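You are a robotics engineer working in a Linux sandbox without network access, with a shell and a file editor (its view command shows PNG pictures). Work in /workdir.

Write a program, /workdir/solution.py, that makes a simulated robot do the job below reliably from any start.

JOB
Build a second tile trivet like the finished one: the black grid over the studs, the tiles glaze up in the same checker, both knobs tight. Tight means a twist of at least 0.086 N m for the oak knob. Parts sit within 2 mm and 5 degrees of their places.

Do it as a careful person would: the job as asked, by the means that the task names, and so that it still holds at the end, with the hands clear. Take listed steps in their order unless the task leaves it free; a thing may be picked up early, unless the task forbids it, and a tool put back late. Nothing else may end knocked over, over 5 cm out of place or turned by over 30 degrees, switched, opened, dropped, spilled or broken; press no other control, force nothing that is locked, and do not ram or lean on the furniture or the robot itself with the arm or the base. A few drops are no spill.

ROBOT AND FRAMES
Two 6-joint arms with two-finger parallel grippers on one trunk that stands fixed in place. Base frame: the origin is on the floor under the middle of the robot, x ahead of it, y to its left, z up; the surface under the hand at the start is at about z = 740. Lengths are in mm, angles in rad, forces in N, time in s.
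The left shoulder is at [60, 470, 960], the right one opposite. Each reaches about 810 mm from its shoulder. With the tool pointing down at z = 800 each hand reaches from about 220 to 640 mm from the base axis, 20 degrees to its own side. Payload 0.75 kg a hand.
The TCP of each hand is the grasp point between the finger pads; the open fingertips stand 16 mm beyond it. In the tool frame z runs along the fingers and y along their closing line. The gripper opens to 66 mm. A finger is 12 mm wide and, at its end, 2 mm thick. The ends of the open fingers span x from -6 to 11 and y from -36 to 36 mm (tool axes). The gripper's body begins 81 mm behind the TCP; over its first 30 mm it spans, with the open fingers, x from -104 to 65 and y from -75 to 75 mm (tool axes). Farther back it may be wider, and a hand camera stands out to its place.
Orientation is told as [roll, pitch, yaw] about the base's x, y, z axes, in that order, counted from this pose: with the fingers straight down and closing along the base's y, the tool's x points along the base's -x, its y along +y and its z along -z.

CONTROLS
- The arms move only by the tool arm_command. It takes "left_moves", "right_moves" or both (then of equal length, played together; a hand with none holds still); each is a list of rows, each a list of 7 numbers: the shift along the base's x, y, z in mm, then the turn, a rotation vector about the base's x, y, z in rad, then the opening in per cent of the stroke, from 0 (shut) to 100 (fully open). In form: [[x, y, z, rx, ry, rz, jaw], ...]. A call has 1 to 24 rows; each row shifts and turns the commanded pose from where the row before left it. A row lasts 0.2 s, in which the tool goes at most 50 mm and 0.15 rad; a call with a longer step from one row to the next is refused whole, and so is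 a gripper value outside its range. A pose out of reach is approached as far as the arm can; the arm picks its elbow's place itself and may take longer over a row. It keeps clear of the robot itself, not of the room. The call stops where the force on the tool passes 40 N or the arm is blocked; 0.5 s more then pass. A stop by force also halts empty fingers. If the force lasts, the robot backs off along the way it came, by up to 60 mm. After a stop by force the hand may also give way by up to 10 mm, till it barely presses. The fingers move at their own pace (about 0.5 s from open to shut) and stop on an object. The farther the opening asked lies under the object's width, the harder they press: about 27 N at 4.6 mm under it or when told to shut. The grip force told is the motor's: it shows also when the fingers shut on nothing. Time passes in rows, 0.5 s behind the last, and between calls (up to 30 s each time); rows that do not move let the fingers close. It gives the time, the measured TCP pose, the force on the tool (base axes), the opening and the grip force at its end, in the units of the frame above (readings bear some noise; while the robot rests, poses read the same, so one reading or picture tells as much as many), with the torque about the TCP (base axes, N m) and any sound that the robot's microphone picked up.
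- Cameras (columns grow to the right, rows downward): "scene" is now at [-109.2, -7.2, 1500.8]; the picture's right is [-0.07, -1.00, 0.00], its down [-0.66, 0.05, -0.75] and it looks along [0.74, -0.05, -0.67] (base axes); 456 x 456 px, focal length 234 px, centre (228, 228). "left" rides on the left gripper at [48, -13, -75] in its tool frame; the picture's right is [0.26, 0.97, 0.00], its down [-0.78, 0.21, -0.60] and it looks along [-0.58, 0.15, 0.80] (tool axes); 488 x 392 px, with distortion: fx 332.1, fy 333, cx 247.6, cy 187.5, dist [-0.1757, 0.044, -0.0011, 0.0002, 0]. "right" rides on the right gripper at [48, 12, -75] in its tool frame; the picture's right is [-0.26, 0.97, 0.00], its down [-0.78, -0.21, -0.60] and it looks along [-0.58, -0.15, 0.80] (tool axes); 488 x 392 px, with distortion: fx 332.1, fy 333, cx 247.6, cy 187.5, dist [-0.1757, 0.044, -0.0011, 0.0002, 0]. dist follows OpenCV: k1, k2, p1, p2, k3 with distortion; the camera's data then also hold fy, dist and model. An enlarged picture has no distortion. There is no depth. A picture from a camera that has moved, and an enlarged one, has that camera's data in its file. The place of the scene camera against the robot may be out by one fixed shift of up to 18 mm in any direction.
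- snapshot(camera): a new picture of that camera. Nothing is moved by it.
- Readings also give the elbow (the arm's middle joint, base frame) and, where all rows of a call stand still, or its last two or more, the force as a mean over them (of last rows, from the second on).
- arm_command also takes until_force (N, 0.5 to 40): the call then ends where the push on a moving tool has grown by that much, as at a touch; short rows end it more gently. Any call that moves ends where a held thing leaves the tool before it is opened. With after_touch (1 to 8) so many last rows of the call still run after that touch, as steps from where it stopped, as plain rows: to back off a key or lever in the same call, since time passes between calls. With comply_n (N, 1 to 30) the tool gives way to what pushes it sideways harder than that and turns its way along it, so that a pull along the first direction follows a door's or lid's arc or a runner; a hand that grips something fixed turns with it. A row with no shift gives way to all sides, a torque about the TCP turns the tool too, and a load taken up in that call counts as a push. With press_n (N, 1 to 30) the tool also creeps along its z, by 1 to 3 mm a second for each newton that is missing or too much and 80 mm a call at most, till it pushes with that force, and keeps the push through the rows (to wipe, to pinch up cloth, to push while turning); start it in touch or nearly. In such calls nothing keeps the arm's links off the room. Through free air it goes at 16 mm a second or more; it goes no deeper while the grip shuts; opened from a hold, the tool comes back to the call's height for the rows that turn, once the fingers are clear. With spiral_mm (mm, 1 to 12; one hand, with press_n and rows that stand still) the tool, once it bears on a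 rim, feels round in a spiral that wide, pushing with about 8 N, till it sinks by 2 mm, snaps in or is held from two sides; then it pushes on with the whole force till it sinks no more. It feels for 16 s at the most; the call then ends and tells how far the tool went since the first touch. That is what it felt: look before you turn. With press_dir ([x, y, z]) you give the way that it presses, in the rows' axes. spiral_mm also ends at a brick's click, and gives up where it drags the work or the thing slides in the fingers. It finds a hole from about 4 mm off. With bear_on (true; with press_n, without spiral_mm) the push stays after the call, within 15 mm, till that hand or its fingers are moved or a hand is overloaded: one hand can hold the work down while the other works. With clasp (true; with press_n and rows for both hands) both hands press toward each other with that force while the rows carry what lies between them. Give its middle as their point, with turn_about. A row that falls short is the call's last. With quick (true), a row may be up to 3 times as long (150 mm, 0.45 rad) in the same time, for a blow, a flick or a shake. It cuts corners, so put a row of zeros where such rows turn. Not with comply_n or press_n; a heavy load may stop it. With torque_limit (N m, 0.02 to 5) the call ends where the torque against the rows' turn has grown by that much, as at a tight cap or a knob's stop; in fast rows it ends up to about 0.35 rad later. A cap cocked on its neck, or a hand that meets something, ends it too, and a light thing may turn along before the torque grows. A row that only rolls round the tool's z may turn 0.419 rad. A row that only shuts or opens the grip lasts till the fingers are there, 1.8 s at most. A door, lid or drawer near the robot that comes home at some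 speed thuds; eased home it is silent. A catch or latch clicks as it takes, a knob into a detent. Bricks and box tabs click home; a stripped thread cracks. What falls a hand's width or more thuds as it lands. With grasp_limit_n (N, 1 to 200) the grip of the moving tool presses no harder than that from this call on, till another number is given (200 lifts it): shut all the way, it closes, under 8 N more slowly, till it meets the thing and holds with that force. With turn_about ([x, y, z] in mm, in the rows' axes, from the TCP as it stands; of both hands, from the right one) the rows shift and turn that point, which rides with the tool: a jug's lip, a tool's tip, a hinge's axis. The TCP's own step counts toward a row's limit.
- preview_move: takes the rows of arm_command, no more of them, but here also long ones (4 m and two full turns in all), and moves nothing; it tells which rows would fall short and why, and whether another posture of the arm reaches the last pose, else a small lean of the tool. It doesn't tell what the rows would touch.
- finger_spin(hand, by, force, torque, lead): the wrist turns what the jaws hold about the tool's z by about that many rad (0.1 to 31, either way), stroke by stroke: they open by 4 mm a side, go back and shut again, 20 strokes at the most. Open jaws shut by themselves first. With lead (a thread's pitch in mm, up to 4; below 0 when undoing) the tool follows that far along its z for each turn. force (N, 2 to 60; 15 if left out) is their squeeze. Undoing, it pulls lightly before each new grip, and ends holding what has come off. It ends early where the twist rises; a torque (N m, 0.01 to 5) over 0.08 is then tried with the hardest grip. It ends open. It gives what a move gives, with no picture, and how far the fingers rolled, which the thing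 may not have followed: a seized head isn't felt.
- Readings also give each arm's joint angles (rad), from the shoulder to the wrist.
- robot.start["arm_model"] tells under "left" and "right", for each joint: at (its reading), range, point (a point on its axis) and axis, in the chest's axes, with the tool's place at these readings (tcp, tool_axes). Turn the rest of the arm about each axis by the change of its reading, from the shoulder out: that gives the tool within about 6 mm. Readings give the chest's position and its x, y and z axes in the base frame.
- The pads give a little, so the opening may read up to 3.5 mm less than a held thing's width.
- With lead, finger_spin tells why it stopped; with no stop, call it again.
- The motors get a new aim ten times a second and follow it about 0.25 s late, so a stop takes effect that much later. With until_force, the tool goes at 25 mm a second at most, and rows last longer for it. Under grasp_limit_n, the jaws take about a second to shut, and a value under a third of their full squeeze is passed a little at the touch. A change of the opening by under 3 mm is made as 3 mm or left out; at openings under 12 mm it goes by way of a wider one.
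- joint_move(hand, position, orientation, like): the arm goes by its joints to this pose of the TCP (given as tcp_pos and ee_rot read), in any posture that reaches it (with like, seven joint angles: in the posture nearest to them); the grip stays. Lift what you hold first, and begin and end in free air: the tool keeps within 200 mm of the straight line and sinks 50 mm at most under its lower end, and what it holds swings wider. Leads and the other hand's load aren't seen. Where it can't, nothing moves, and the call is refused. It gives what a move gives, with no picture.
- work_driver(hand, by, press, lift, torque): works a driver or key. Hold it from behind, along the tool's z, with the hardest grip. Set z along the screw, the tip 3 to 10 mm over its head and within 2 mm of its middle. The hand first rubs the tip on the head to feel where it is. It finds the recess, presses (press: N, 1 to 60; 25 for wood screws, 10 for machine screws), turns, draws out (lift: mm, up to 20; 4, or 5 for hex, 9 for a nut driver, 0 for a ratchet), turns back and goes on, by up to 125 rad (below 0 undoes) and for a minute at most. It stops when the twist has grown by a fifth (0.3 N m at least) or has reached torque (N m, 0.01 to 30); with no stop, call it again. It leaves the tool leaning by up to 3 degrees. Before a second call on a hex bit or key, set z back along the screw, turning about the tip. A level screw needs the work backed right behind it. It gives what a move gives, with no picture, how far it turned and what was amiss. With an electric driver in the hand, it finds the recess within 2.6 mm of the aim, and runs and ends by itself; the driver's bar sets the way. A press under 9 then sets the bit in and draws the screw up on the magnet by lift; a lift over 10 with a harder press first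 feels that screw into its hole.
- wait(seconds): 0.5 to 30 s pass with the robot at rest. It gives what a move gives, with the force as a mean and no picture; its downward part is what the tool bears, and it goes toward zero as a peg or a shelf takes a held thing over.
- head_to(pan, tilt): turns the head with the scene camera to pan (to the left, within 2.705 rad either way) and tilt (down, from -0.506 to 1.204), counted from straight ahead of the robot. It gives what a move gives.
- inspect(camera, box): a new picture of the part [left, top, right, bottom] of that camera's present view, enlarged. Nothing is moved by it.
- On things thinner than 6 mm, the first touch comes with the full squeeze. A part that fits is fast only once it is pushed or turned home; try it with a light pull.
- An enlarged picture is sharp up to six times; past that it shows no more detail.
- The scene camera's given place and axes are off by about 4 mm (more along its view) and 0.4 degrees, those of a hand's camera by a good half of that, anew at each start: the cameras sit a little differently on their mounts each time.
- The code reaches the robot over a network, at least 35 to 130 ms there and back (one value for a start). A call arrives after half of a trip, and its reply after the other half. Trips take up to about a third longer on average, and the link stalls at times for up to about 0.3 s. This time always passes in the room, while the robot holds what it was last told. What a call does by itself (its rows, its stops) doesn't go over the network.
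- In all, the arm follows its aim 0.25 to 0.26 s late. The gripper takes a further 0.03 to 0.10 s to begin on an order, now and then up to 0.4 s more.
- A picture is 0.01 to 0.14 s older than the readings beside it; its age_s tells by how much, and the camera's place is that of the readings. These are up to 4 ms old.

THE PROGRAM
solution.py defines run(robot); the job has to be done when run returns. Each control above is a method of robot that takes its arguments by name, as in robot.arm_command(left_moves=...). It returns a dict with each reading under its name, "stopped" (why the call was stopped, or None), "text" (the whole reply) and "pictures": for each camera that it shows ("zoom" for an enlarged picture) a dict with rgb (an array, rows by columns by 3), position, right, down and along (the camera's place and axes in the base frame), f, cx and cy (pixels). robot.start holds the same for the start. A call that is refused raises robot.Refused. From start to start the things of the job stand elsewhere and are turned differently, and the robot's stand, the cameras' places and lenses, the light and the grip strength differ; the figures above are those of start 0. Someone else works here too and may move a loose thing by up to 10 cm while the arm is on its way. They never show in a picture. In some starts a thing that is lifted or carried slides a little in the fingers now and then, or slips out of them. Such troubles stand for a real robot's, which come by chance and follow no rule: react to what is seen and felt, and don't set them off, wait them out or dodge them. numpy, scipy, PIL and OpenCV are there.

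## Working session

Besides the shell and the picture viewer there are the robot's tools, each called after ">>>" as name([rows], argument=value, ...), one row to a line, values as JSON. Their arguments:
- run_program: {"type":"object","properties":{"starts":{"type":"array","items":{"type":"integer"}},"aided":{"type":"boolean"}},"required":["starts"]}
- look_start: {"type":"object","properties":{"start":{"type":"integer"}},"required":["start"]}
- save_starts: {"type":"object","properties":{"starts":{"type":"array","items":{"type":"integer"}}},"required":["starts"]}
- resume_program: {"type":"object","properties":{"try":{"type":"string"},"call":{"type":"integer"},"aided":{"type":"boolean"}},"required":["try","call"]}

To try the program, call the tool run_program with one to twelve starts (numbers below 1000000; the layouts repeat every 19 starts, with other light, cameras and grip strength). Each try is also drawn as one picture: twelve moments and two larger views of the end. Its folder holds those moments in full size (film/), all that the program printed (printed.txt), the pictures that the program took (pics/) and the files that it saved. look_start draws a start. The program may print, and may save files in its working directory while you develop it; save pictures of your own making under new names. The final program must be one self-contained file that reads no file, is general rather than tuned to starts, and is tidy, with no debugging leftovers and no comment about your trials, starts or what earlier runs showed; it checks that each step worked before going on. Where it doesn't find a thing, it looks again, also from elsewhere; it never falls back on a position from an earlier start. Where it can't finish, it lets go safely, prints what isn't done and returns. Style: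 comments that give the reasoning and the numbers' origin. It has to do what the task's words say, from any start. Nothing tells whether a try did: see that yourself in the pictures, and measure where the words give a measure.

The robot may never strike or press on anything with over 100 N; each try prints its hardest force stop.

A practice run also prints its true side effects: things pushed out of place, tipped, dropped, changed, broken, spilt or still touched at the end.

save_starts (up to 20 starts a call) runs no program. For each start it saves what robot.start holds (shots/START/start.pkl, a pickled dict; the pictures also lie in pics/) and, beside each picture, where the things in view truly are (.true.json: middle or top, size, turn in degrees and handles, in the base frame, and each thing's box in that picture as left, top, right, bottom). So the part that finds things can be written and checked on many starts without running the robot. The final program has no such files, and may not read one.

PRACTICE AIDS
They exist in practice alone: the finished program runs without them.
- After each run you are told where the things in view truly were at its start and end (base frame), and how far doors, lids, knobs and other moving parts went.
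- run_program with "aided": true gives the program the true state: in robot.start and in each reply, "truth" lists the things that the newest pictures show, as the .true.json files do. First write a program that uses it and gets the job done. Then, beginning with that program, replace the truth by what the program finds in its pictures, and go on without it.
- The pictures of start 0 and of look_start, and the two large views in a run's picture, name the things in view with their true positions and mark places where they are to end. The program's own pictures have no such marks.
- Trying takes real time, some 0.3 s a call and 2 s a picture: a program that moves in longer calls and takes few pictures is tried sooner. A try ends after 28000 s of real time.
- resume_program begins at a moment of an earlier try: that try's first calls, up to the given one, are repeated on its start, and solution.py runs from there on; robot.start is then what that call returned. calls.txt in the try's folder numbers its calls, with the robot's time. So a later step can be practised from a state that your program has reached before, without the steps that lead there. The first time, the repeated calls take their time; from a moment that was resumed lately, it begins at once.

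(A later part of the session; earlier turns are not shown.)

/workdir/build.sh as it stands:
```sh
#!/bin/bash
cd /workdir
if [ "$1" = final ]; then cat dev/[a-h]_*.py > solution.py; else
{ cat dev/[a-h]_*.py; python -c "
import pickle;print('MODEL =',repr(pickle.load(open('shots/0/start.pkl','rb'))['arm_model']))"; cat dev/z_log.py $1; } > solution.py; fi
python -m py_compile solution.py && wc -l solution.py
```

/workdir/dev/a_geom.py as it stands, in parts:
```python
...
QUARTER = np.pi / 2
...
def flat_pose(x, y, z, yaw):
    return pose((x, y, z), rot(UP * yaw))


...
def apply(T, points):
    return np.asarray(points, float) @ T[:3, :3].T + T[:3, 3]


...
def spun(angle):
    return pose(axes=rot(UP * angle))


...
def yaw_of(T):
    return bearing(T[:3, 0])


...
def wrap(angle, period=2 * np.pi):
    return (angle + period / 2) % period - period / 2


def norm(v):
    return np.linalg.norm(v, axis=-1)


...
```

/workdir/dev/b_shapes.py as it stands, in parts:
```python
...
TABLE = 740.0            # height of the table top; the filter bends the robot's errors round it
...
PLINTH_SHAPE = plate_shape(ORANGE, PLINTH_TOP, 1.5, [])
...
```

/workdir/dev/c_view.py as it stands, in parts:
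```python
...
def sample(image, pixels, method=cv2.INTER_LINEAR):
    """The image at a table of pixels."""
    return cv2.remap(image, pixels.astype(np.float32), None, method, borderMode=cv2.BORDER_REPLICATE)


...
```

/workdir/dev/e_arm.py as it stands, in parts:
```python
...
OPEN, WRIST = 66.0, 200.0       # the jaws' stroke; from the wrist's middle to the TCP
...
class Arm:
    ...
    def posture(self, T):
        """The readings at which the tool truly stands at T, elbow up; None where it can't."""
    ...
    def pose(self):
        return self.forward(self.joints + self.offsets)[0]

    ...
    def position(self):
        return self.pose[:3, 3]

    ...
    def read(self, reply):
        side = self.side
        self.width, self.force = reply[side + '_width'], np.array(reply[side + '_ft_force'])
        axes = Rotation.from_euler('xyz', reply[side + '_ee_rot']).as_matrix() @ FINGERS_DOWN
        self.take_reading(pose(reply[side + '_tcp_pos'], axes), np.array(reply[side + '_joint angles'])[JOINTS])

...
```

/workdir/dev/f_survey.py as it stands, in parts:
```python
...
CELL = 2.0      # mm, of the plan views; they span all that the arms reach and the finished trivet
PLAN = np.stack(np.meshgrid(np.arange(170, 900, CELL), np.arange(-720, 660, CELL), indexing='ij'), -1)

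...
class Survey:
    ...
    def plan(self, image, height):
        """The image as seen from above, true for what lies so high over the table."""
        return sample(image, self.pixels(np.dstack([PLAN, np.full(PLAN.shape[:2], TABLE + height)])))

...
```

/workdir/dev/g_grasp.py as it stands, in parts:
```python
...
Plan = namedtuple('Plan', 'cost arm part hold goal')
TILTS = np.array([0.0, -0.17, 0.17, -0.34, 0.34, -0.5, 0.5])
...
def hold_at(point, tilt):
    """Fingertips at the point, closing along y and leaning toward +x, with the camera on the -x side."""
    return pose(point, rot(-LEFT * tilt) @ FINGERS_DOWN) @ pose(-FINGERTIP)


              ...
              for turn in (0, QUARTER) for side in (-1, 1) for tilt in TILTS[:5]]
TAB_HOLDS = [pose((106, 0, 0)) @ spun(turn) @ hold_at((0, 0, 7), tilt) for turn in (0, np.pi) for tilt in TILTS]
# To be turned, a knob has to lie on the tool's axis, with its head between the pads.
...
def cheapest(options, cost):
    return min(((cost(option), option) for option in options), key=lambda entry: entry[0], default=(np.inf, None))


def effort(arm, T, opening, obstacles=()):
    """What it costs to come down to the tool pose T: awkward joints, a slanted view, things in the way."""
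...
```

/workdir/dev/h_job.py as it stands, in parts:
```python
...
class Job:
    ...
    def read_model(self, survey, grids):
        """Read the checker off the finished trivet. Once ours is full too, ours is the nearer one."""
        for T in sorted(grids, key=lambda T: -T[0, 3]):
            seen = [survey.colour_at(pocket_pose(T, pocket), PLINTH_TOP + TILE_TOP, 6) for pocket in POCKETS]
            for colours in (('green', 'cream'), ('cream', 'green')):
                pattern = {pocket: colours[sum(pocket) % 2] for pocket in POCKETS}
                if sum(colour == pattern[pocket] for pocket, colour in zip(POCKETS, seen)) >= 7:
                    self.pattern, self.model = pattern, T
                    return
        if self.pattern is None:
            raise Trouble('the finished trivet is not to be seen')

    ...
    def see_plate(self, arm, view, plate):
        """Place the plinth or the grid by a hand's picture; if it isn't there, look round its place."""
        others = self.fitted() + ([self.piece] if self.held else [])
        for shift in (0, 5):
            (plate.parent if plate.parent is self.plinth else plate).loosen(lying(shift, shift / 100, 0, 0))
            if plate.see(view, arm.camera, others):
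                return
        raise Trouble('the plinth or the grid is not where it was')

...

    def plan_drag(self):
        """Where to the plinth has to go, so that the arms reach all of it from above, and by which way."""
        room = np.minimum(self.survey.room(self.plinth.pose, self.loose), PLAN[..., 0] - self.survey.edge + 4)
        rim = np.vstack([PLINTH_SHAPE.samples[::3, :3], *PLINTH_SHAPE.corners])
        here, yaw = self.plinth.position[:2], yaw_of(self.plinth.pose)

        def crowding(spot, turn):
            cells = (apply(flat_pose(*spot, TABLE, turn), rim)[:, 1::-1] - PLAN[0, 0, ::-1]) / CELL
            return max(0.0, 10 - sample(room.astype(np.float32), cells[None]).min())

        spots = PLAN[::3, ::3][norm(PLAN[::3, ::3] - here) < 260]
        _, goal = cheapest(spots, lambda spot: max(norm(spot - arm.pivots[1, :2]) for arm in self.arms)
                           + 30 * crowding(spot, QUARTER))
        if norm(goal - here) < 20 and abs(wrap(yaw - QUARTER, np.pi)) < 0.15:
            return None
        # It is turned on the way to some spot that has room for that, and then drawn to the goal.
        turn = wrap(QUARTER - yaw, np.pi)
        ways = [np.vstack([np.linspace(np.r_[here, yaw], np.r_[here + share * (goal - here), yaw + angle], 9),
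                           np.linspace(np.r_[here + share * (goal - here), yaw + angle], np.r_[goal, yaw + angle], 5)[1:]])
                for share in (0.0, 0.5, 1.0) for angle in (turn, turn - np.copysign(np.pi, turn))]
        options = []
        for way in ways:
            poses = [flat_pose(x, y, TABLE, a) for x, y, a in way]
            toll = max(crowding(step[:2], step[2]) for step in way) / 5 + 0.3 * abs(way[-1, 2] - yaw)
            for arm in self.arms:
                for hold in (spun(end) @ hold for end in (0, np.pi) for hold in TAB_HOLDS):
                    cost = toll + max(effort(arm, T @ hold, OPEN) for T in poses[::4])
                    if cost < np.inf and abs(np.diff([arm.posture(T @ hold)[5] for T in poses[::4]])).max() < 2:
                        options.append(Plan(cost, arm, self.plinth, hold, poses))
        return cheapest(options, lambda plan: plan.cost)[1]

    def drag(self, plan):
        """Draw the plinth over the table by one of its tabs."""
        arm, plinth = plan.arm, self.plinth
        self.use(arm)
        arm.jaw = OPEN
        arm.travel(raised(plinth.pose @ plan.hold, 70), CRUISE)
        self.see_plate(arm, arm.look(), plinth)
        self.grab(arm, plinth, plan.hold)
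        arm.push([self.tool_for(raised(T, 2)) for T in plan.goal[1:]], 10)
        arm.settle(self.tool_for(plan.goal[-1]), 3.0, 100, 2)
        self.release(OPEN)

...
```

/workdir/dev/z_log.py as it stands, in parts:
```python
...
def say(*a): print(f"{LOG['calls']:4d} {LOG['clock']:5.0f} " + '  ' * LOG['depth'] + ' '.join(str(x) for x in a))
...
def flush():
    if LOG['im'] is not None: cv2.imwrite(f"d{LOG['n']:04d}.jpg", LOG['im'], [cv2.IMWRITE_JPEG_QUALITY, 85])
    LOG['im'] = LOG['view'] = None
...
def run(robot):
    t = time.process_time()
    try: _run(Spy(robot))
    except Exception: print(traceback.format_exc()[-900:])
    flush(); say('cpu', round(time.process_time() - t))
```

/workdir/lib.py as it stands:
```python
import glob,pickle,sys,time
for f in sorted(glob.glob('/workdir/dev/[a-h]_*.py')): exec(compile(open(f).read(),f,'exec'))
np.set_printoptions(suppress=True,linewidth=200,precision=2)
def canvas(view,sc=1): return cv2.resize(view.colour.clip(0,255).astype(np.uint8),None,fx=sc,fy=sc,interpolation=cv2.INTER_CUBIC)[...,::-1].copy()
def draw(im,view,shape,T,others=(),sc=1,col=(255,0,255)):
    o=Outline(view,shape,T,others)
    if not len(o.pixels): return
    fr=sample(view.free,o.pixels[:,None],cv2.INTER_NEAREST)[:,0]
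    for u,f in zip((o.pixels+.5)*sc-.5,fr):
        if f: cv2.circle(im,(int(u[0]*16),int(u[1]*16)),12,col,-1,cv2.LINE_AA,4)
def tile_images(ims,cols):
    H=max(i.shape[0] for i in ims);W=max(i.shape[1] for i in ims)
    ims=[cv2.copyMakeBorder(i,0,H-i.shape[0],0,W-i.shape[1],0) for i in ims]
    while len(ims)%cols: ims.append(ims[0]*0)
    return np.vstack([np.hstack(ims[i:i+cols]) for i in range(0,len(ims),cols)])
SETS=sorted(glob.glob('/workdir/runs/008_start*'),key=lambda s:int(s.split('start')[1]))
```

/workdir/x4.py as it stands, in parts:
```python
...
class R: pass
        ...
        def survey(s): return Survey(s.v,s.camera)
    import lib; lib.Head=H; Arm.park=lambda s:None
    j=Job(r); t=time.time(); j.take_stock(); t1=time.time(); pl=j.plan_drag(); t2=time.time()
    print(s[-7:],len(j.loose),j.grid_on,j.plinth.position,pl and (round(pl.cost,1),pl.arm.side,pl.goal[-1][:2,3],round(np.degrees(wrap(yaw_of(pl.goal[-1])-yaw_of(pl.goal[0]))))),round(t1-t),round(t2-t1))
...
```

View /workdir/v/a.png

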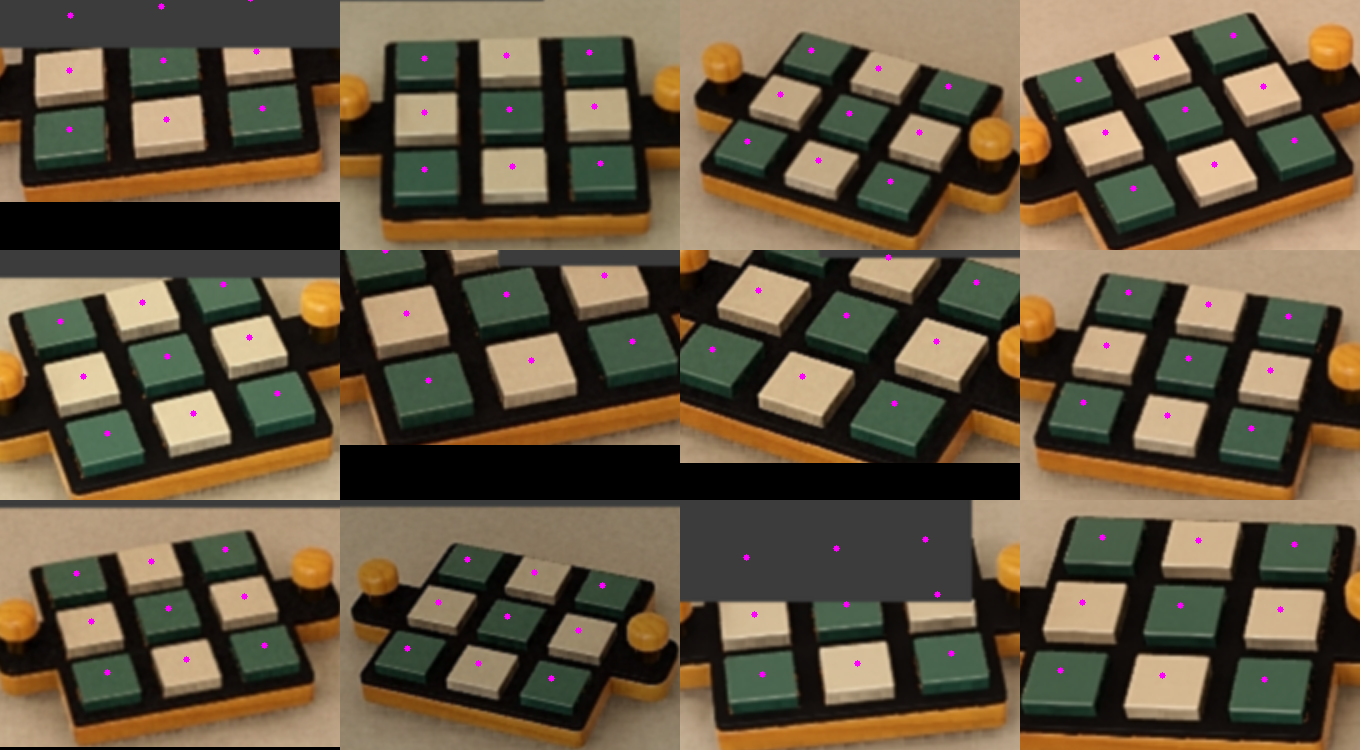

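```bash
cd /workdir && sed -i 's/pocket_pose(T, pocket), PLINTH_TOP + TILE_TOP, 6)/pocket_pose(T, pocket), PLINTH_TOP + 8, 6)/' dev/h_job.py && sed -i 's/np.arange(170, 900, CELL)/np.arange(170, 940, CELL)/' dev/f_survey.py && sed -i 's/j=Job(r); /j=Job(r); j.pattern={k:("green","cream")[sum(k)%2] for k in POCKETS}; j.model=flat_pose(800,150 if s[-2:]=="t0" else -100,740,QUARTER); /' x4.py && python x4.py 12
```

```text
_start0 11 False [542.47  34.56 739.98] (np.float64(0.4), 'left', array([404.,  24.]), 0) 15 2
  grid (np.float64(0.4), 'right', np.float64(0.17)) [(1.2, 0.5), (0.7, 0.3), (0.4, 0.2), (0.6, 0.2), (0.3, 0.2), (0.2, 0.0), (0.3, 0.2), (0.1, 0.0), (0.1, 0.0)] 1
_start2 12 False [493.13 -83.42 739.99] (np.float64(0.1), 'right', array([350., -66.]), -1) 18 2
  grid (np.float64(0.1), 'right', np.float64(0.0)) [None, (1.3, 0.5), (1.0, 0.3), (1.1, 0.3), (0.7, 0.3), (0.5, 0.2), (0.5, 0.2), (0.3, 0.2), (0.2, 0.0)] 1
_start3 13 False [438.05 -72.1  739.96] (np.float64(0.5), 'right', array([350., -42.]), -45) 12 3
  grid (np.float64(0.1), 'right', np.float64(0.0)) [(1.5, 0.5), (0.9, 0.3), (0.7, 0.3), (0.7, 0.3), (0.4, 0.2), (0.3, 0.2), (0.3, 0.2), (0.2, 0.2), (0.1, 0.0)] 1
_start5 11 False [426.41  24.24 739.94] (np.float64(0.5), 'left', array([338.,   6.]), -72) 7 2
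  grid (np.float64(0.2), 'right', np.float64(0.0)) [(0.7, 0.3), (0.5, 0.2), (0.4, 0.2), (0.3, 0.2), (0.2, 0.0), (0.1, 0.0), (0.2, 0.0), (0.1, 0.0), (0.1, 0.0)] 1
_start6 11 False [449.38  41.73 739.95] (np.float64(0.4), 'left', array([368.,  18.]), -57) 7 2
  grid (np.float64(0.3), 'right', np.float64(0.17)) [(0.8, 0.3), (0.5, 0.2), (0.3, 0.2), (0.4, 0.2), (0.2, 0.0), (0.1, 0.0), (0.2, 0.0), (0.1, 0.0), (0.1, 0.0)] 1
_start7 11 False [460.73  87.88 739.98] (np.float64(0.6), 'left', array([350.,  54.]), -97) 15 2
  grid (np.float64(0.4), 'right', np.float64(0.17)) [(0.1, 0.0), (0.1, 0.0), (0.1, 0.0), (0.1, 0.0), (0.1, 0.0), (0.2, 0.0), (0.2, 0.0), (0.3, 0.2), (0.4, 0.2)] 1
_start9 11 False [491.59  63.59 739.98] (np.float64(0.1), 'left', array([350.,  54.]), -3) 17 2
  grid (np.float64(0.4), 'right', np.float64(0.17)) [(0.4, 0.2), (0.3, 0.2), (0.2, 0.0), (0.2, 0.2), (0.2, 0.0), (0.1, 0.0), (0.2, 0.0), (0.1, 0.0), (0.1, 0.0)] 1
start10 11 False [468.87  81.22 739.96] (np.float64(1.6), 'left', array([344.,  96.]), 92) 8 2
  grid (np.float64(0.8), 'right', np.float64(0.33)) [(0.2, 0.2), (0.2, 0.2), (0.2, 0.0), (0.2, 0.0), (0.1, 0.0), (0.1, 0.0), (0.1, 0.0), (0.1, 0.0), (0.1, 0.2)] 1
start14 11 False [461.26  16.57 739.99] (np.float64(0.7), 'right', array([368.,   0.]), 79) 7 2
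  grid (np.float64(0.2), 'right', np.float64(0.0)) [(1.2, 0.5), (0.7, 0.3), (0.5, 0.2), (0.5, 0.2), (0.3, 0.2), (0.2, 0.0), (0.3, 0.2), (0.2, 0.0), (0.1, 0.0)] 1
start15 12 False [470.93  18.13 739.97] (np.float64(6.9), 'left', array([392.,  -6.]), -90) 14 2
  grid (np.float64(0.3), 'right', np.float64(0.0)) [(0.3, 0.2), (0.3, 0.2), (0.4, 0.2), (0.4, 0.2), (0.5, 0.2), (0.8, 0.3), (0.7, 0.3), (0.9, 0.3), (1.5, 0.5)] 1
start17 11 False [543.45 -77.3  739.99] (np.float64(0.3), 'right', array([404., -54.]), -4) 16 2
  grid (np.float64(0.2), 'right', np.float64(0.0)) [None, (1.9, 0.5), (1.1, 0.5), (1.6, 0.5), (0.8, 0.3), (0.6, 0.2), (0.8, 0.3), (0.4, 0.2), (0.3, 0.0)] 1
start56 11 False [404.52  22.31 739.97] (np.float64(0.1), 'left', array([326.,   0.]), -4) 5 3
  grid (np.float64(0.1), 'right', np.float64(0.0)) [(0.7, 0.3), (0.5, 0.2), (0.4, 0.2), (0.3, 0.2), (0.2, 0.2), (0.2, 0.2), (0.2, 0.2), (0.2, 0.2), (0.2, 0.2)] 1
```

```bash
cd /workdir && python - <<'E'
s=open('dev/h_job.py').read()
a=s.index('    def plan_drag('); b=s.index('    def drag(')
s=s[:a]+'''    def plan_drag(self):
        """Where the plinth has to go for the arms to reach all of it from above, and by which way."""
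        room = np.float32(np.minimum(self.survey.room(self.plinth.pose, self.loose), PLAN[..., 0] - self.survey.edge + 4))
        rim = np.vstack([PLINTH_SHAPE.samples[::3, :3], *PLINTH_SHAPE.corners])
        here = np.r_[self.plinth.position[:2], yaw_of(self.plinth.pose)]
        spots = PLAN[::3, ::3][norm(PLAN[::3, ::3] - here[:2]) < 260]

        def crowding(x, y, yaw):
            """How much is missing of 10 mm of room all round."""
            cells = (apply(flat_pose(x, y, TABLE, yaw), rim)[:, :2] - PLAN[0, 0]) / CELL
            return max(0.0, 10 - sample(room, cells[None, :, ::-1]).min())

        # Crosswise, each stud is near one arm, and the body can come close to the table's edge.
        _, goal = cheapest(spots, lambda spot: max(norm(spot - arm.pivots[1, :2]) for arm in self.arms)
                           + 30 * crowding(*spot, QUARTER))
        turn = wrap(QUARTER - here[2], np.pi)
        if norm(goal - here[:2]) < 20 and abs(turn) < 0.15:
            return None
        options = []
        for yaw in here[2] + np.array([turn, turn - np.copysign(np.pi, turn)]):
            # It turns on the way to some spot that has room for that, and goes straight from there.
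            ways = (np.vstack([np.linspace(here, (*spot, yaw), 9), np.linspace((*spot, yaw), (*goal, yaw), 5)[1:]])
                    for spot in spots[::7] if norm(spot - here[:2]) + norm(spot - goal) < norm(goal - here[:2]) + 60)
            toll, way = cheapest(ways, lambda way: np.mean([crowding(*step) for step in way]) / 2
                                 + norm(np.diff(way[:, :2], axis=0)).sum() / 500)
            poses = [flat_pose(x, y, TABLE, angle) for x, y, angle in way]
            for arm in self.arms:
                for hold in TAB_HOLDS:
                    tools = [T @ hold for T in poses[::2]]
                    cost = toll + 0.3 * abs(yaw - here[2]) + max(effort(arm, T, OPEN) for T in tools)
                    if cost < np.inf and abs(np.diff([arm.posture(T) for T in tools], axis=0)).max() < 2:
                        options.append(Plan(cost, arm, self.plinth, hold, poses))
        return cheapest(options, lambda plan: plan.cost)[1]

'''+s[b:]
open('dev/h_job.py','w').write(s)
s=open('dev/g_grasp.py').read()
s=s.replace('''TAB_HOLDS = [pose((106, 0, 0)) @ spun(turn) @ hold_at((0, 0, 7), tilt) for turn in (0, np.pi) for tilt in TILTS]''','''TAB_HOLDS = [spun(turn) @ hold_at((side * 106, 0, 7), tilt) for turn in (0, np.pi) for side in (-1, 1) for tilt in TILTS]''')
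open('dev/g_grasp.py','w').write(s)
E
python x4.py 12 | grep start; ./build.sh
```

```text
_start0 11 False [542.47  34.56 739.98] (np.float64(0.7), 'left', array([404.,  24.]), 0) 18 1
_start2 12 False [493.13 -83.42 739.99] (np.float64(0.4), 'right', array([350., -66.]), -1) 19 1
_start3 13 False [438.05 -72.1  739.96] (np.float64(0.7), 'right', array([350., -42.]), -45) 12 2
_start5 11 False [426.41  24.24 739.94] (np.float64(0.6), 'left', array([338.,   6.]), -72) 8 1
_start6 11 False [449.38  41.73 739.95] (np.float64(0.5), 'left', array([368.,  18.]), -57) 6 1
_start7 11 False [460.73  87.88 739.98] (np.float64(0.8), 'left', array([350.,  54.]), -97) 15 1
_start9 11 False [491.59  63.59 739.98] (np.float64(0.4), 'left', array([350.,  54.]), -3) 17 1
start10 11 False [468.87  81.22 739.96] (np.float64(0.8), 'left', array([344.,  96.]), -88) 8 1
start14 11 False [461.26  16.57 739.99] (np.float64(0.9), 'right', array([368.,   0.]), 79) 8 1
start15 12 False [470.93  18.13 739.97] (np.float64(7.1), 'left', array([392.,  -6.]), -90) 13 1
start17 11 False [543.45 -77.3  739.99] (np.float64(0.6), 'right', array([404., -54.]), -4) 16 1
start56 11 False [404.52  22.31 739.97] (np.float64(0.2), 'left', array([326.,   0.]), -4) 4 1
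1591 solution.py
```

>>> run_program(starts=[5])

```text
start 5: the program ran to its end; ended at 113 s after 62 calls; force stops 0; side effects: trivet grid is still touched; picture: runs/011_start5/film.png
truly, at the start (base frame, mm): bare oak plinth middle [428.0, 23.0, 758.0], turned 162.0 degrees; black tile grid middle [418.0, -280.0, 764.0], turned -90.0 degrees; green tile middle [341.0, 372.0, 756.0], turned -30.0 degrees; cream tile middle [337.0, 222.0, 755.0], turned -130.0 degrees; green tile middle [372.0, 292.0, 756.0], turned -83.0 degrees; cream tile middle [451.0, 224.0, 756.0], turned -82.0 degrees; green tile middle [440.0, 371.0, 756.0], turned -87.0 degrees; cream tile middle [445.0, 298.0, 756.0], turned -89.0 degrees; green tile middle [519.0, 303.0, 756.0], turned -86.0 degrees; cream tile middle [569.0, 240.0, 753.0], turned -84.0 degrees; green tile middle [514.0, 377.0, 756.0], turned -84.0 degrees; oak knob middle [296.0, -363.0, 756.0], turned -77.0 degrees; oak knob middle [495.0, -450.0, 756.0], turned 55.0 degrees; grid board middle [418.0, -280.0, 750.0], turned -90.0 degrees; tile board middle [445.0, 298.0, 744.0], turned -86.0 degrees
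truly, at the end (base frame, mm): bare oak plinth middle [342.0, 8.0, 758.0], turned 92.0 degrees; black tile grid middle [343.0, 9.0, 786.0], turned 93.0 degrees; green tile middle [341.0, 372.0, 756.0], turned -30.0 degrees; cream tile middle [337.0, 222.0, 755.0], turned -130.0 degrees; green tile middle [372.0, 292.0, 756.0], turned -83.0 degrees; cream tile middle [451.0, 224.0, 756.0], turned -82.0 degrees; green tile middle [440.0, 371.0, 756.0], turned -87.0 degrees; cream tile middle [445.0, 298.0, 756.0], turned -89.0 degrees; green tile middle [519.0, 303.0, 756.0], turned -86.0 degrees; cream tile middle [569.0, 240.0, 753.0], turned -84.0 degrees; green tile middle [514.0, 377.0, 756.0], turned -84.0 degrees; oak knob middle [296.0, -363.0, 756.0], turned -77.0 degrees; grid board middle [418.0, -280.0, 750.0], turned -90.0 degrees; tile board middle [445.0, 298.0, 744.0], turned -86.0 degrees; finished tile trivet middle [737.0, 32.0, 769.0], turned -70.0 degrees
6]1.00 c[452 301 746]0.99 c[454 225 748]0.95 g[345 376 749]0.93 g[446 376 748]0.83 c[569 241 745]0.83 g[521 381 748]0.82 g[526 308 747]0.78 c[266 111 750]0.73 g[377 296 746]0.71 k[ 492 -455  739]0.95 k[ 293 -368  739]0.94
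  39    56 lay_grid 
  40    73   travel: right miss[-1.7 -0.8 -0.4] [-0.2  0.1 -0.2] F[-3. -8.  0.]
  41    73   see plinth 0.98 d9.5/2.6 [342.8   7.1 740.1] yaw91.7 tilt0.0
  42    78   travel: right miss[ 0.5  1.2 -0.9] [-0.1  0.2  0.1] F[ -7. -13.  -2.]
  43    78   see plinth 0.87 d2.1/0.2 [343.7   7.7 740.1] yaw91.8 tilt0.0
  44    83   travel: right miss[-0.6 -0.4 -0.6] [-0.   0.1 -0.2] F[ -6. -10.  -0.]
  45    83   see plinth 0.89 d1.9/0.2 [344.2   7.9 740.1] yaw91.9 tilt0.0
  47    93   travel: right miss[-0.7 -1.6  0.3] [-0.3 -0.   0.2] F[10.  7. -3.]
  48    93   see grid 0.97 d3.8/0.2 [ 420.  -282.3  761.4] yaw89.7 tilt0.0
  50    95   see grid 0.98 d0.6/0.1 [ 420.1 -282.1  761.4] yaw89.7 tilt0.1
  50    95   grab right grid tilt0 q[0.53 0.5  1.77 0.02 0.89 0.57]
  51    96     settle: True miss[-1.1 -0.2  1.4] [ 0.2 -0.2  0.1] F[1. 1. 4.]
  52    97     grip: 0 -> 14.5
  55   109   travel: right miss[-0.  -0.5 -1.2] [0.1 0.2 0.2] F[ -9. -13.  -1.]
  56   109   see grid 0.57 d2.1/2.5 held [28.3 -1.8 17.5] yaw90.3 tilt177.3
  60   113   settle: True miss[ 0.5  0.4 -1.3] [-0.1  0.2  0.1] F[ 0. -0. -9.]
  61   113   see grid 0.57 d0.2/0.3 held [28.4 -1.7 17.8] yaw90.3 tilt177.3
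  61   113   settle: True miss[-0.1  0.7  0.4] [0.2 0.4 0.1] F[ 0. -0. -9.]
  62   113   see grid 0.86 d2.7/0.8 held [28.5 -1.8 17.5] yaw90.1 tilt177.6
s, needed); T = inv(camera.pose) @ s.pose; d = twist_between(T0, T)
                                         ~~~~^^^^^^^^^^^^^^^^^^^^^^^^^^^^^^^^^
  File "solution.py", line 538, in see
    fitted, cov, self.support = self.fit(view, camera, others)
                                ~~~~~~~~^^^^^^^^^^^^^^^^^^^^^^
  File "solution.py", line 534, in fit
    return match(view, self.shape, T, slope @ self.belief.cov @ slope.T, blockers)
  File "solution.py", line 388, in match
    fitted, prior = search(view, shape, T, spread, others), np.linalg.inv(spread)
                    ~~~~~~^^^^^^^^^^^^^^^^^^^^^^^^^^^^^^^^
  File "solution.py", line 344, in search
    seen = Outline(view, shape, centre, others)
  File "solution.py", line 315, in __init__
    shown &= ~other.hides(apply(into, points), apply(into, eye))
              ^^^^^^^^^^^
AttributeError: 'NoneType' object has no attribute 'hides'

  62   113 cpu 23
```

View /workdir/runs/011_start5/film.png

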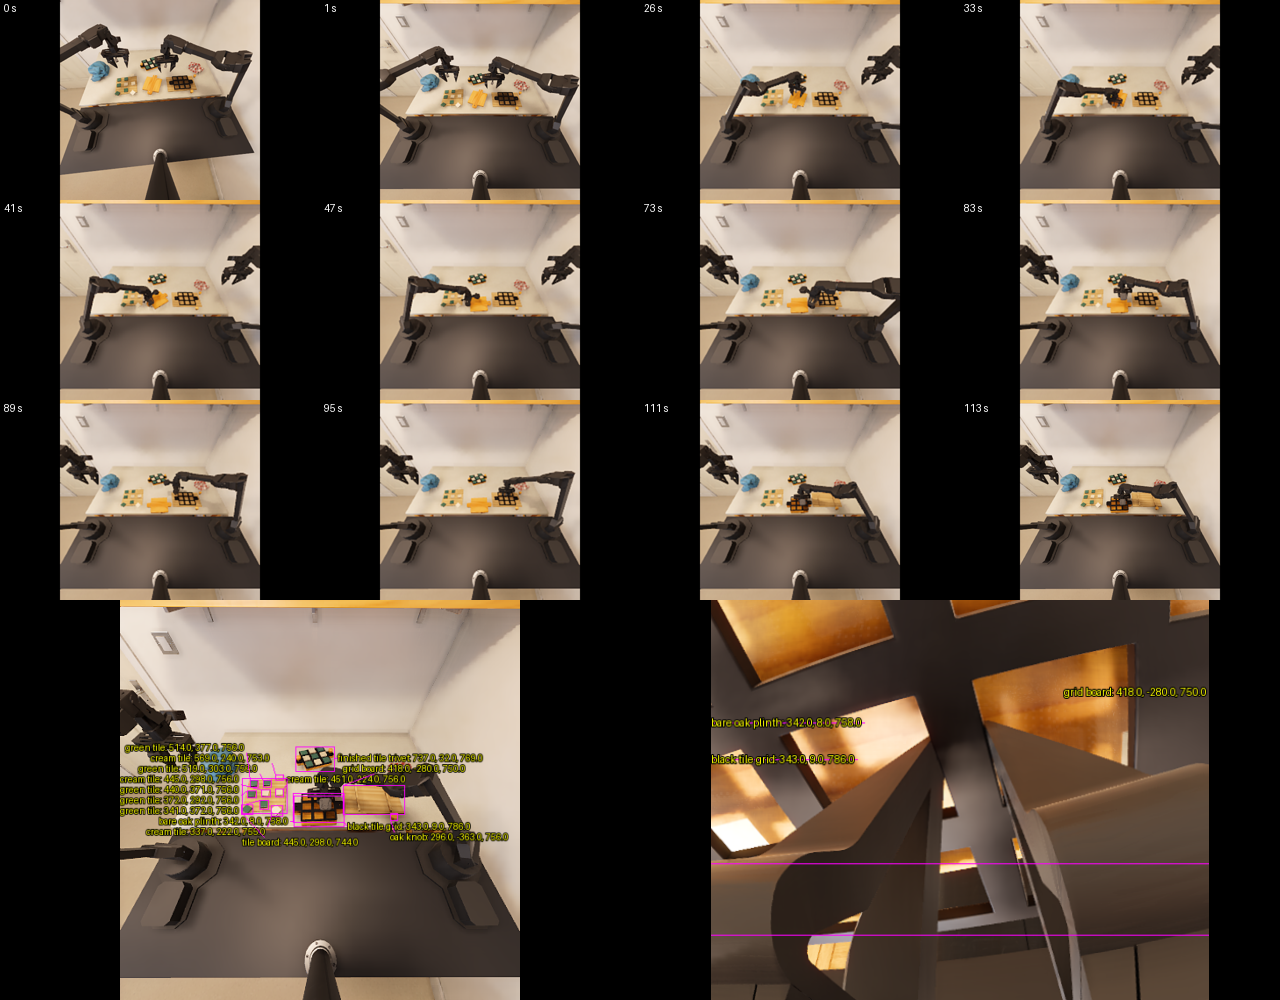

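```bash
cd /workdir && head -40 runs/011_start5/printed.txt | cut -c1-170; ls runs/011_start5/; cat mont.py; python mont.py v/a.png 3 1 runs/011_start5/d00{41,48,50,56,61,62}.jpg
```

```text
   2     1 take_stock 
  12     4   see plinth 0.93 d5.5/1.5 [425.5  24.3 740. ] yaw162.5 tilt0.0
  12     4   see plinth 0.93 d0.5/1.5 [425.6  24.2 740. ] yaw162.6 tilt0.0
  12     4   see grid 0.95 d4.3/1.6 [ 413.2 -282.3  761.7] yaw89.6 tilt0.0
  12     4 take_stock: edge 246.0 on False filled 0 loose c[337 228 747]1.00 c[450 228 749]0.99 g[340 379 748]0.92 c[447 304 746]0.91 g[441 379 748]0.85 c[562 244 746]0.8
  12     4 drag cost 0.6 to [338.   6. 740.] yaw90.0 tilt0.0
  13    20   travel: left miss[-2.6  1.3 -1.8] [ 0.2  0.1 -0.2] F[-6.  8. -1.]
  14    20   see plinth 0.99 d18.9/4.2 [427.6  21.8 739.9] yaw162.5 tilt0.1
  16    27   travel: left miss[ 1.1  0.2 -1.6] [ 0.1 -0.1 -0.1] F[-13.  16.  -2.]
  17    27   see plinth 0.98 d3.1/0.5 [429.6  21.6 739.9] yaw162.2 tilt0.1
  18    31   travel: left miss[-0.1  1.  -3.6] [0.2 0.7 0.1] F[ 10. -14.  -3.]
  19    31   see plinth 0.97 d0.4/0.1 [429.6  21.7 739.9] yaw162.2 tilt0.1
  19    31   grab left plinth tilt-0 q[0.97 0.64 1.33 0.02 1.23 0.72]
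  21    34     settle: True miss[ 0.8 -1.   1.1] [-0.2 -0.1  0.1] F[0. 0. 3.]
  22    36     grip: 0 -> 47.8
  25    47   push: miss[ 6.3  5.  -2. ] [ 0.2 -0.1  2.1] F[ 11. -10.  -7.]
  27    49   settle: False miss[ 3.7  2.5 -0.1] [ 0.  -0.2  1.7] F[ 8. -5. -7.]
  27    49   release at [344.8   8.6 739.9] yaw91.7 tilt0.2
  28    51     grip: 66 -> 65.8
  29    53 take_stock 
  39    56   see plinth 0.75 d2.8/0.2 [342.6   6.7 740.1] yaw91.8 tilt0.0
  39    56   see grid 1.00 d2.1/1.5 [ 415.3 -284.   761.7] yaw89.4 tilt0.0
  39    56 take_stock: edge 250.0 on False filled 0 loose c[342 225 746]1.00 c[452 301 746]0.99 c[454 225 748]0.95 g[345 376 749]0.93 g[446 376 748]0.83 c[569 241 745]0.8
  39    56 lay_grid 
  40    73   travel: right miss[-1.7 -0.8 -0.4] [-0.2  0.1 -0.2] F[-3. -8.  0.]
  41    73   see plinth 0.98 d9.5/2.6 [342.8   7.1 740.1] yaw91.7 tilt0.0
  42    78   travel: right miss[ 0.5  1.2 -0.9] [-0.1  0.2  0.1] F[ -7. -13.  -2.]
  43    78   see plinth 0.87 d2.1/0.2 [343.7   7.7 740.1] yaw91.8 tilt0.0
  44    83   travel: right miss[-0.6 -0.4 -0.6] [-0.   0.1 -0.2] F[ -6. -10.  -0.]
  45    83   see plinth 0.89 d1.9/0.2 [344.2   7.9 740.1] yaw91.9 tilt0.0
  47    93   travel: right miss[-0.7 -1.6  0.3] [-0.3 -0.   0.2] F[10.  7. -3.]
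  48    93   see grid 0.97 d3.8/0.2 [ 420.  -282.3  761.4] yaw89.7 tilt0.0
  50    95   see grid 0.98 d0.6/0.1 [ 420.1 -282.1  761.4] yaw89.7 tilt0.1
  50    95   grab right grid tilt0 q[0.53 0.5  1.77 0.02 0.89 0.57]
  51    96     settle: True miss[-1.1 -0.2  1.4] [ 0.2 -0.2  0.1] F[1. 1. 4.]
  52    97     grip: 0 -> 14.5
  55   109   travel: right miss[-0.  -0.5 -1.2] [0.1 0.2 0.2] F[ -9. -13.  -1.]
  56   109   see grid 0.57 d2.1/2.5 held [28.3 -1.8 17.5] yaw90.3 tilt177.3
  60   113   settle: True miss[ 0.5  0.4 -1.3] [-0.1  0.2  0.1] F[ 0. -0. -9.]
  61   113   see grid 0.57 d0.2/0.3 held [28.4 -1.7 17.8] yaw90.3 tilt177.3
calls.txt
d0012.jpg
d0014.jpg
d0017.jpg
d0019.jpg
d0039.jpg
d0041.jpg
d0043.jpg
d0045.jpg
d0048.jpg
d0050.jpg
d0056.jpg
d0061.jpg
d0062.jpg
film
film.png
pics
printed.txt
solution.py
import sys,cv2,numpy as np,os
# usage: mont.py out cols scale files...
out,cols,sc=sys.argv[1],int(sys.argv[2]),float(sys.argv[3])
ims=[]
for f in sys.argv[4:]:
    im=cv2.imread(f)
    if sc!=1: im=cv2.resize(im,None,fx=sc,fy=sc,interpolation=cv2.INTER_AREA if sc<1 else cv2.INTER_CUBIC)
    cv2.putText(im,os.path.basename(f)[:-4],(4,14),0,0.5,(0,0,255),1)
    ims.append(im)
H=max(i.shape[0] for i in ims);W=max(i.shape[1] for i in ims)
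ims=[cv2.copyMakeBorder(i,0,H-i.shape[0],0,W-i.shape[1],0) for i in ims]
while len(ims)%cols: ims.append(ims[0]*0)
cv2.imwrite(out,np.vstack([np.hstack(ims[i:i+cols]) for i in range(0,len(ims),cols)]))
```

View /workdir/v/a.png

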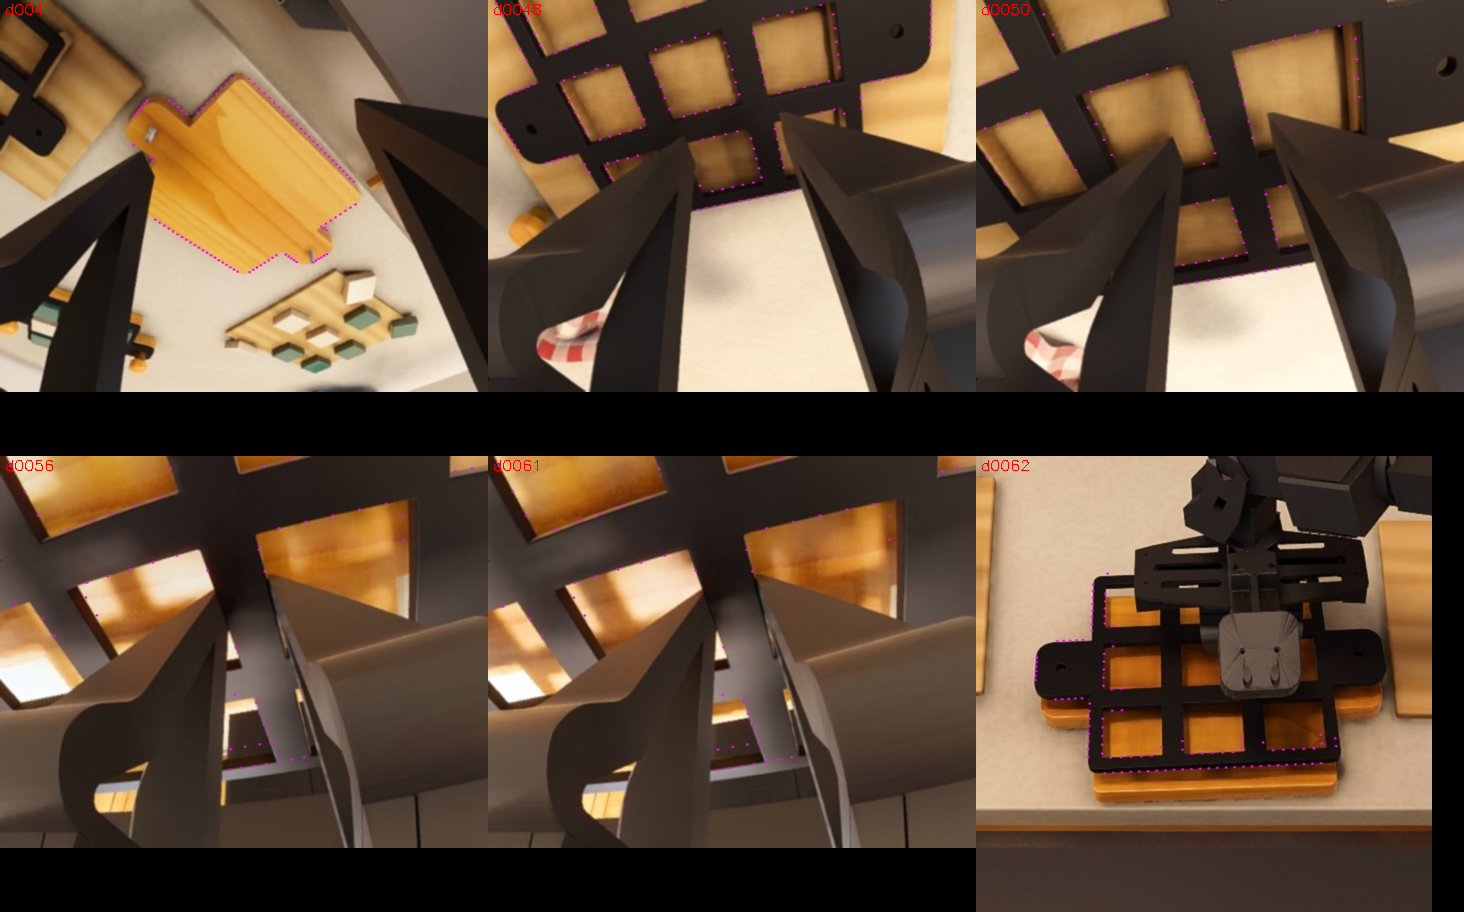

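```bash
cd /workdir && sed -i 's/(\[self.piece\] if self.held else \[\])/([self.piece] if self.piece.parent else [])/' dev/h_job.py && sed -i 's/^def say(\*a): print(\(.*\))$/LINES = []\ndef say(*a): LINES.append(\1)/' dev/z_log.py && python - <<'E'
s=open('/workdir/dev/z_log.py').read()
s=s.replace("""    except Exception: print(traceback.format_exc()[-900:])
    flush(); say('cpu', round(time.process_time() - t))""","""    except Exception: say('EXC', traceback.format_exc()[-500:])
    flush(); say('cpu', round(time.process_time() - t)); open('log.txt', 'w').write('\\n'.join(LINES) + '\\n')
    print('\\n'.join(l[:110] for l in LINES if 'TROUBLE' in l or 'EXC' in l or 'cpu' in l)[-700:])""")
open('/workdir/dev/z_log.py','w').write(s)
E
./build.sh
```

```text
1593 solution.py
```

>>> run_program(starts=[5])

```text
start 5: the program ran to its end; ended at 233 s after 128 calls; force stops 0; side effects: none; picture: runs/012_start5/film.png
truly, at the start (base frame, mm): bare oak plinth middle [428.0, 23.0, 758.0], turned 162.0 degrees; black tile grid middle [418.0, -280.0, 764.0], turned -90.0 degrees; green tile middle [341.0, 372.0, 756.0], turned -30.0 degrees; cream tile middle [337.0, 222.0, 755.0], turned -130.0 degrees; green tile middle [372.0, 292.0, 756.0], turned -83.0 degrees; cream tile middle [451.0, 224.0, 756.0], turned -82.0 degrees; green tile middle [440.0, 371.0, 756.0], turned -87.0 degrees; cream tile middle [445.0, 298.0, 756.0], turned -89.0 degrees; green tile middle [519.0, 303.0, 756.0], turned -86.0 degrees; cream tile middle [569.0, 240.0, 753.0], turned -84.0 degrees; green tile middle [514.0, 377.0, 756.0], turned -84.0 degrees; oak knob middle [296.0, -363.0, 756.0], turned -77.0 degrees; oak knob middle [495.0, -450.0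, 756.0], turned 55.0 degrees; grid board middle [418.0, -280.0, 750.0], turned -90.0 degrees; tile board middle [445.0, 298.0, 744.0], turned -86.0 degrees
truly, at the end (base frame, mm): bare oak plinth middle [339.0, 9.0, 758.0], turned 91.0 degrees; black tile grid middle [339.0, 8.0, 762.0], turned 91.0 degrees; green tile middle [341.0, 372.0, 756.0], turned -30.0 degrees; cream tile middle [337.0, 222.0, 755.0], turned -130.0 degrees; green tile middle [372.0, 292.0, 756.0], turned -83.0 degrees; cream tile middle [503.0, 243.0, 756.0], turned -84.0 degrees; green tile middle [283.0, 63.0, 766.0], turned 91.0 degrees; cream tile middle [339.0, 64.0, 766.0], turned 91.0 degrees; green tile middle [519.0, 303.0, 756.0], turned -86.0 degrees; cream tile middle [569.0, 240.0, 753.0], turned -84.0 degrees; green tile middle [514.0, 377.0, 756.0], turned -84.0 degrees; oak knob middle [296.0, -363.0, 756.0], turned -77.0 degrees; oak knob middle [495.0, -450.0, 756.0], turned 55.0 degrees; tile board middle [445.0, 297.0, 744.0], turned -86.0 degrees; finished tile trivet middle [737.0, 32.0, 769.0], turned -70.0 degrees; grid board middle [418.0, -280.0, 750.0], turned -90.0 degrees
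 128   233   TROUBLE a part is not where it was
 128   233 EXC lution.py", line 1556, in g
    try: r = f(s, *a, **k)
             ~^^^^^^^^^^^^
  File "solut
 128   233 cpu 35
```

```bash
cd /workdir && sed -n '38,$p' runs/012_start5/log.txt | cut -c1-330
```

```text
  58   110   see grid 0.61 d2.5/2.5 held [28.4 -2.4 18.6] yaw90.5 tilt177.2
  60   112   settle: True miss[ 0.6  0.2 -0. ] [-0.1  0.1 -0.1] F[-4. -6. -1.]
  61   112   see grid 0.68 d0.2/0.2 held [28.5 -2.4 18.9] yaw90.6 tilt177.1
  61   112   settle: True miss[0.2 0.  1.4] [ 0.1  0.2 -0.1] F[-4. -6. -1.]
  62   112   see grid 0.88 d2.8/1.3 held [28.7 -2.5 18.6] yaw90.4 tilt177.7
  62   112   see plinth 0.77 d0.6/0.1 [340.2   5.6 740.2] yaw91.1 tilt0.1
  68   118   settle: False miss[-0.4  0.8  2.3] [-0.  -0.1  0.2] F[-6. -8. -2.]
  68   118   thread_grid [[-1.    0. 
  69   120     push: miss[-0.7 -1.2  3.4] [-0.1  0.1  0.2] F[0. 2. 3.]
  70   131     >> arm_command stopped in row 2 (right hand): it sank and bears again, or is held from two sides; the commanded pose is now the measured one right joints allow a turn about the tool's z of: [5.061, -0.873] | the right tool went since the first touch: [1.7, 2.1, -11.1] | stopped in row 2 (right hand): it sank and b
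  70   131   release at [342.    7.3 759.4] yaw-89.2 tilt0.3
  71   132     grip: 29 -> 28.8
  74   137   take_stock 
  82   137     see grid 0.97 d2.4/0.8 [338.7   5.9 762. ] yaw91.2 tilt0.1
  82   137     see plinth 0.97 d1.5/0.2 [339.9   6.  740.1] yaw91.3 tilt0.1
  82   137   take_stock: edge 252.0 on True filled 0 loose c[342 224 746]1.00 c[450 300 747]0.97 c[454 225 748]0.95 g[344 375 748]0.93 c[569 241 745]0.88 g[445 375 748]0.81 g[520 381 747]0.81 g[525 308 747]0.78 g[377 295 745]0.70 k[ 497 -455  738]0.95 k[ 298 -368  738]0.94
  82   137 set_tile (1, 1)
  83   153   travel: left miss[-0.   0.6  0.5] [-0.   0.2 -0.3] F[-9.  3.  2.]
  84   153   stance green 0.83 off[ 0.2 -6.6  1.7] [444.9 368.3 749.2] yaw3.4 tilt0.0
  86   155   see green 0.81 d0.9/0.3 [444.7 368.4 749.4] yaw3.2 tilt0.1
  86   155   grab left green tilt-0 q[0.24 0.46 1.86 0.01 0.87 0.35]
  87   157     settle: True miss[-0.1 -0.9  1.5] [-0.1  0.1  0.1] F[0. 0. 4.]
  88   158     grip: 0 -> 39.0
  91   169   travel: left miss[-0.5  0.4  0.9] [-0.4 -0.3  0.2] F[-6. 10.  0.]
  92   169   see green 0.96 d1.1/2.0 held [ 3.1  0.2 23.1] yaw179.7 tilt178.2
  92   169   see grid 0.93 d2.8/0.2 [340.3   6.8 760.1] yaw91.3 tilt0.1
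  94   170   see green 0.96 d0.2/0.6 held [ 2.9  0.2 23. ] yaw179.7 tilt177.7
  94   170   see grid 0.84 d0.5/0.1 [340.3   6.8 760.1] yaw91.3 tilt0.1
  96   172   settle: True miss[-0.5 -0.2 -0.9] [ 0.2  0.3 -0.2] F[-7.  9.  1.]
  98   180   push: miss[-0.7 -1.4  2.3] [-0.5  0.3  0. ] F[-6. 10.  7.]
  98   180   release at [283.7  61.8 760.2] yaw-178.7 tilt0.5
  99   181     grip: 48 -> 48.0
 101   183   see grid 0.73 d0.7/0.2 [340.7   6.9 760.1] yaw91.4 tilt0.1
 102   183   stance green 0.98 off[1.1 0.1 0.9] [284.3  61.7 760.8] yaw1.3 tilt0.1
 102   183 set_tile (1, 0)
 103   188   travel: left miss[ 0.4  1.2 -1.7] [0.1 0.1 0. ] F[11. -6. -3.]
 104   188   stance cream 0.90 off[-0.9 -6.7  2.7] [449.1 293.5 749.5] yaw1.2 tilt0.1
 105   192   travel: left miss[ 1.1 -0.9  2.6] [ 0.  -0.3 -0.2] F[-7.  3.  1.]
 107   194   see cream 0.84 d0.2/0.4 [449.2 293.6 749.6] yaw1.5 tilt0.0
 107   194   grab left cream tilt0 q[0.4  0.53 1.73 0.01 0.92 0.48]
 109   196     settle: True miss[ 0.1 -0.1  0.3] [-0.1 -0.   0.1] F[ 3. -1.  4.]
 110   198     grip: 0 -> 39.0
 113   209   travel: left miss[-1.1  0.7 -0.1] [-0.  -0.1  0. ] F[-7. 10.  1.]
 114   209   see cream 0.78 d2.5/7.1 held [ 4.4 -0.3 23.2] yaw-179.6 tilt173.0
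 114   209   see grid 0.90 d0.7/0.2 [340.7   6.8 760. ] yaw91.4 tilt0.1
 116   210   see cream 0.79 d0.2/1.7 held [ 3.8 -0.4 23.2] yaw-179.7 tilt174.7
 116   210   see grid 0.85 d0.5/0.1 [340.8   6.7 760. ] yaw91.4 tilt0.1
 117   211   settle: True miss[ 0.2 -0.   0.6] [-0.  -0.4 -0. ] F[-6. 10.  2.]
 119   219   push: miss[-1.2 -0.2  1.2] [ 0.4  0.3 -0. ] F[ 4. -7.  1.]
 119   219   release at [339.7  61.1 759.2] yaw-178.6 tilt0.4
 120   221     grip: 48 -> 48.0
 122   222   see grid 0.81 d0.8/0.0 [341.1   6.1 760. ] yaw91.4 tilt0.1
 123   222   stance cream 0.94 off[ 0.9 -0.4  1.1] [340.6  61.8 761.1] yaw1.2 tilt0.0
 123   222 set_tile (0, 1)
 124   228   travel: left miss[ 2.2 -1.4  0.2] [ 0.2 -0.3 -0.2] F[11. -7. -5.]
 125   228   stance cream 0.95 off[-0.5 -4.7  1.9] [453.7 219.9 749.9] yaw8.2 tilt0.1
 126   232   travel: left miss[ 0.5 -0.3  2.3] [-0.   0.  -0.2] F[-11.   6.  -0.]
 128   233   see cream 0.29 d0.0/0.0 [453.7 219.9 749.9] yaw8.2 tilt0.1
 128   233   TROUBLE a part is not where it was
 128   233 EXC lution.py", line 1556, in g
    try: r = f(s, *a, **k)
             ~^^^^^^^^^^^^
  File "solution.py", line 1449, in set_tile
    goal = self.carry(self.fetch(shape, TILE_HOLDS, self.seat(pocket)), 40)
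                      ~~~~~~~~~~^^^^^^^^^^^^^^^^^^^^^^^^^^^^^^^^^^^^^^
  File "solution.py", line 1434, in fetch
    plan = self.take_piece(parts, choose)
  File "solution.py", line 1279, in take_piece
    raise Trouble('a part is not where it was')
<run_path>.Trouble: a part is not where it was

 128   233 cpu 35
```

```bash
cd /workdir && python mont.py v/a.png 3 1 runs/012_start5/d0{092,094,102,114,116,123}.jpg
```

```text
(no output)
```

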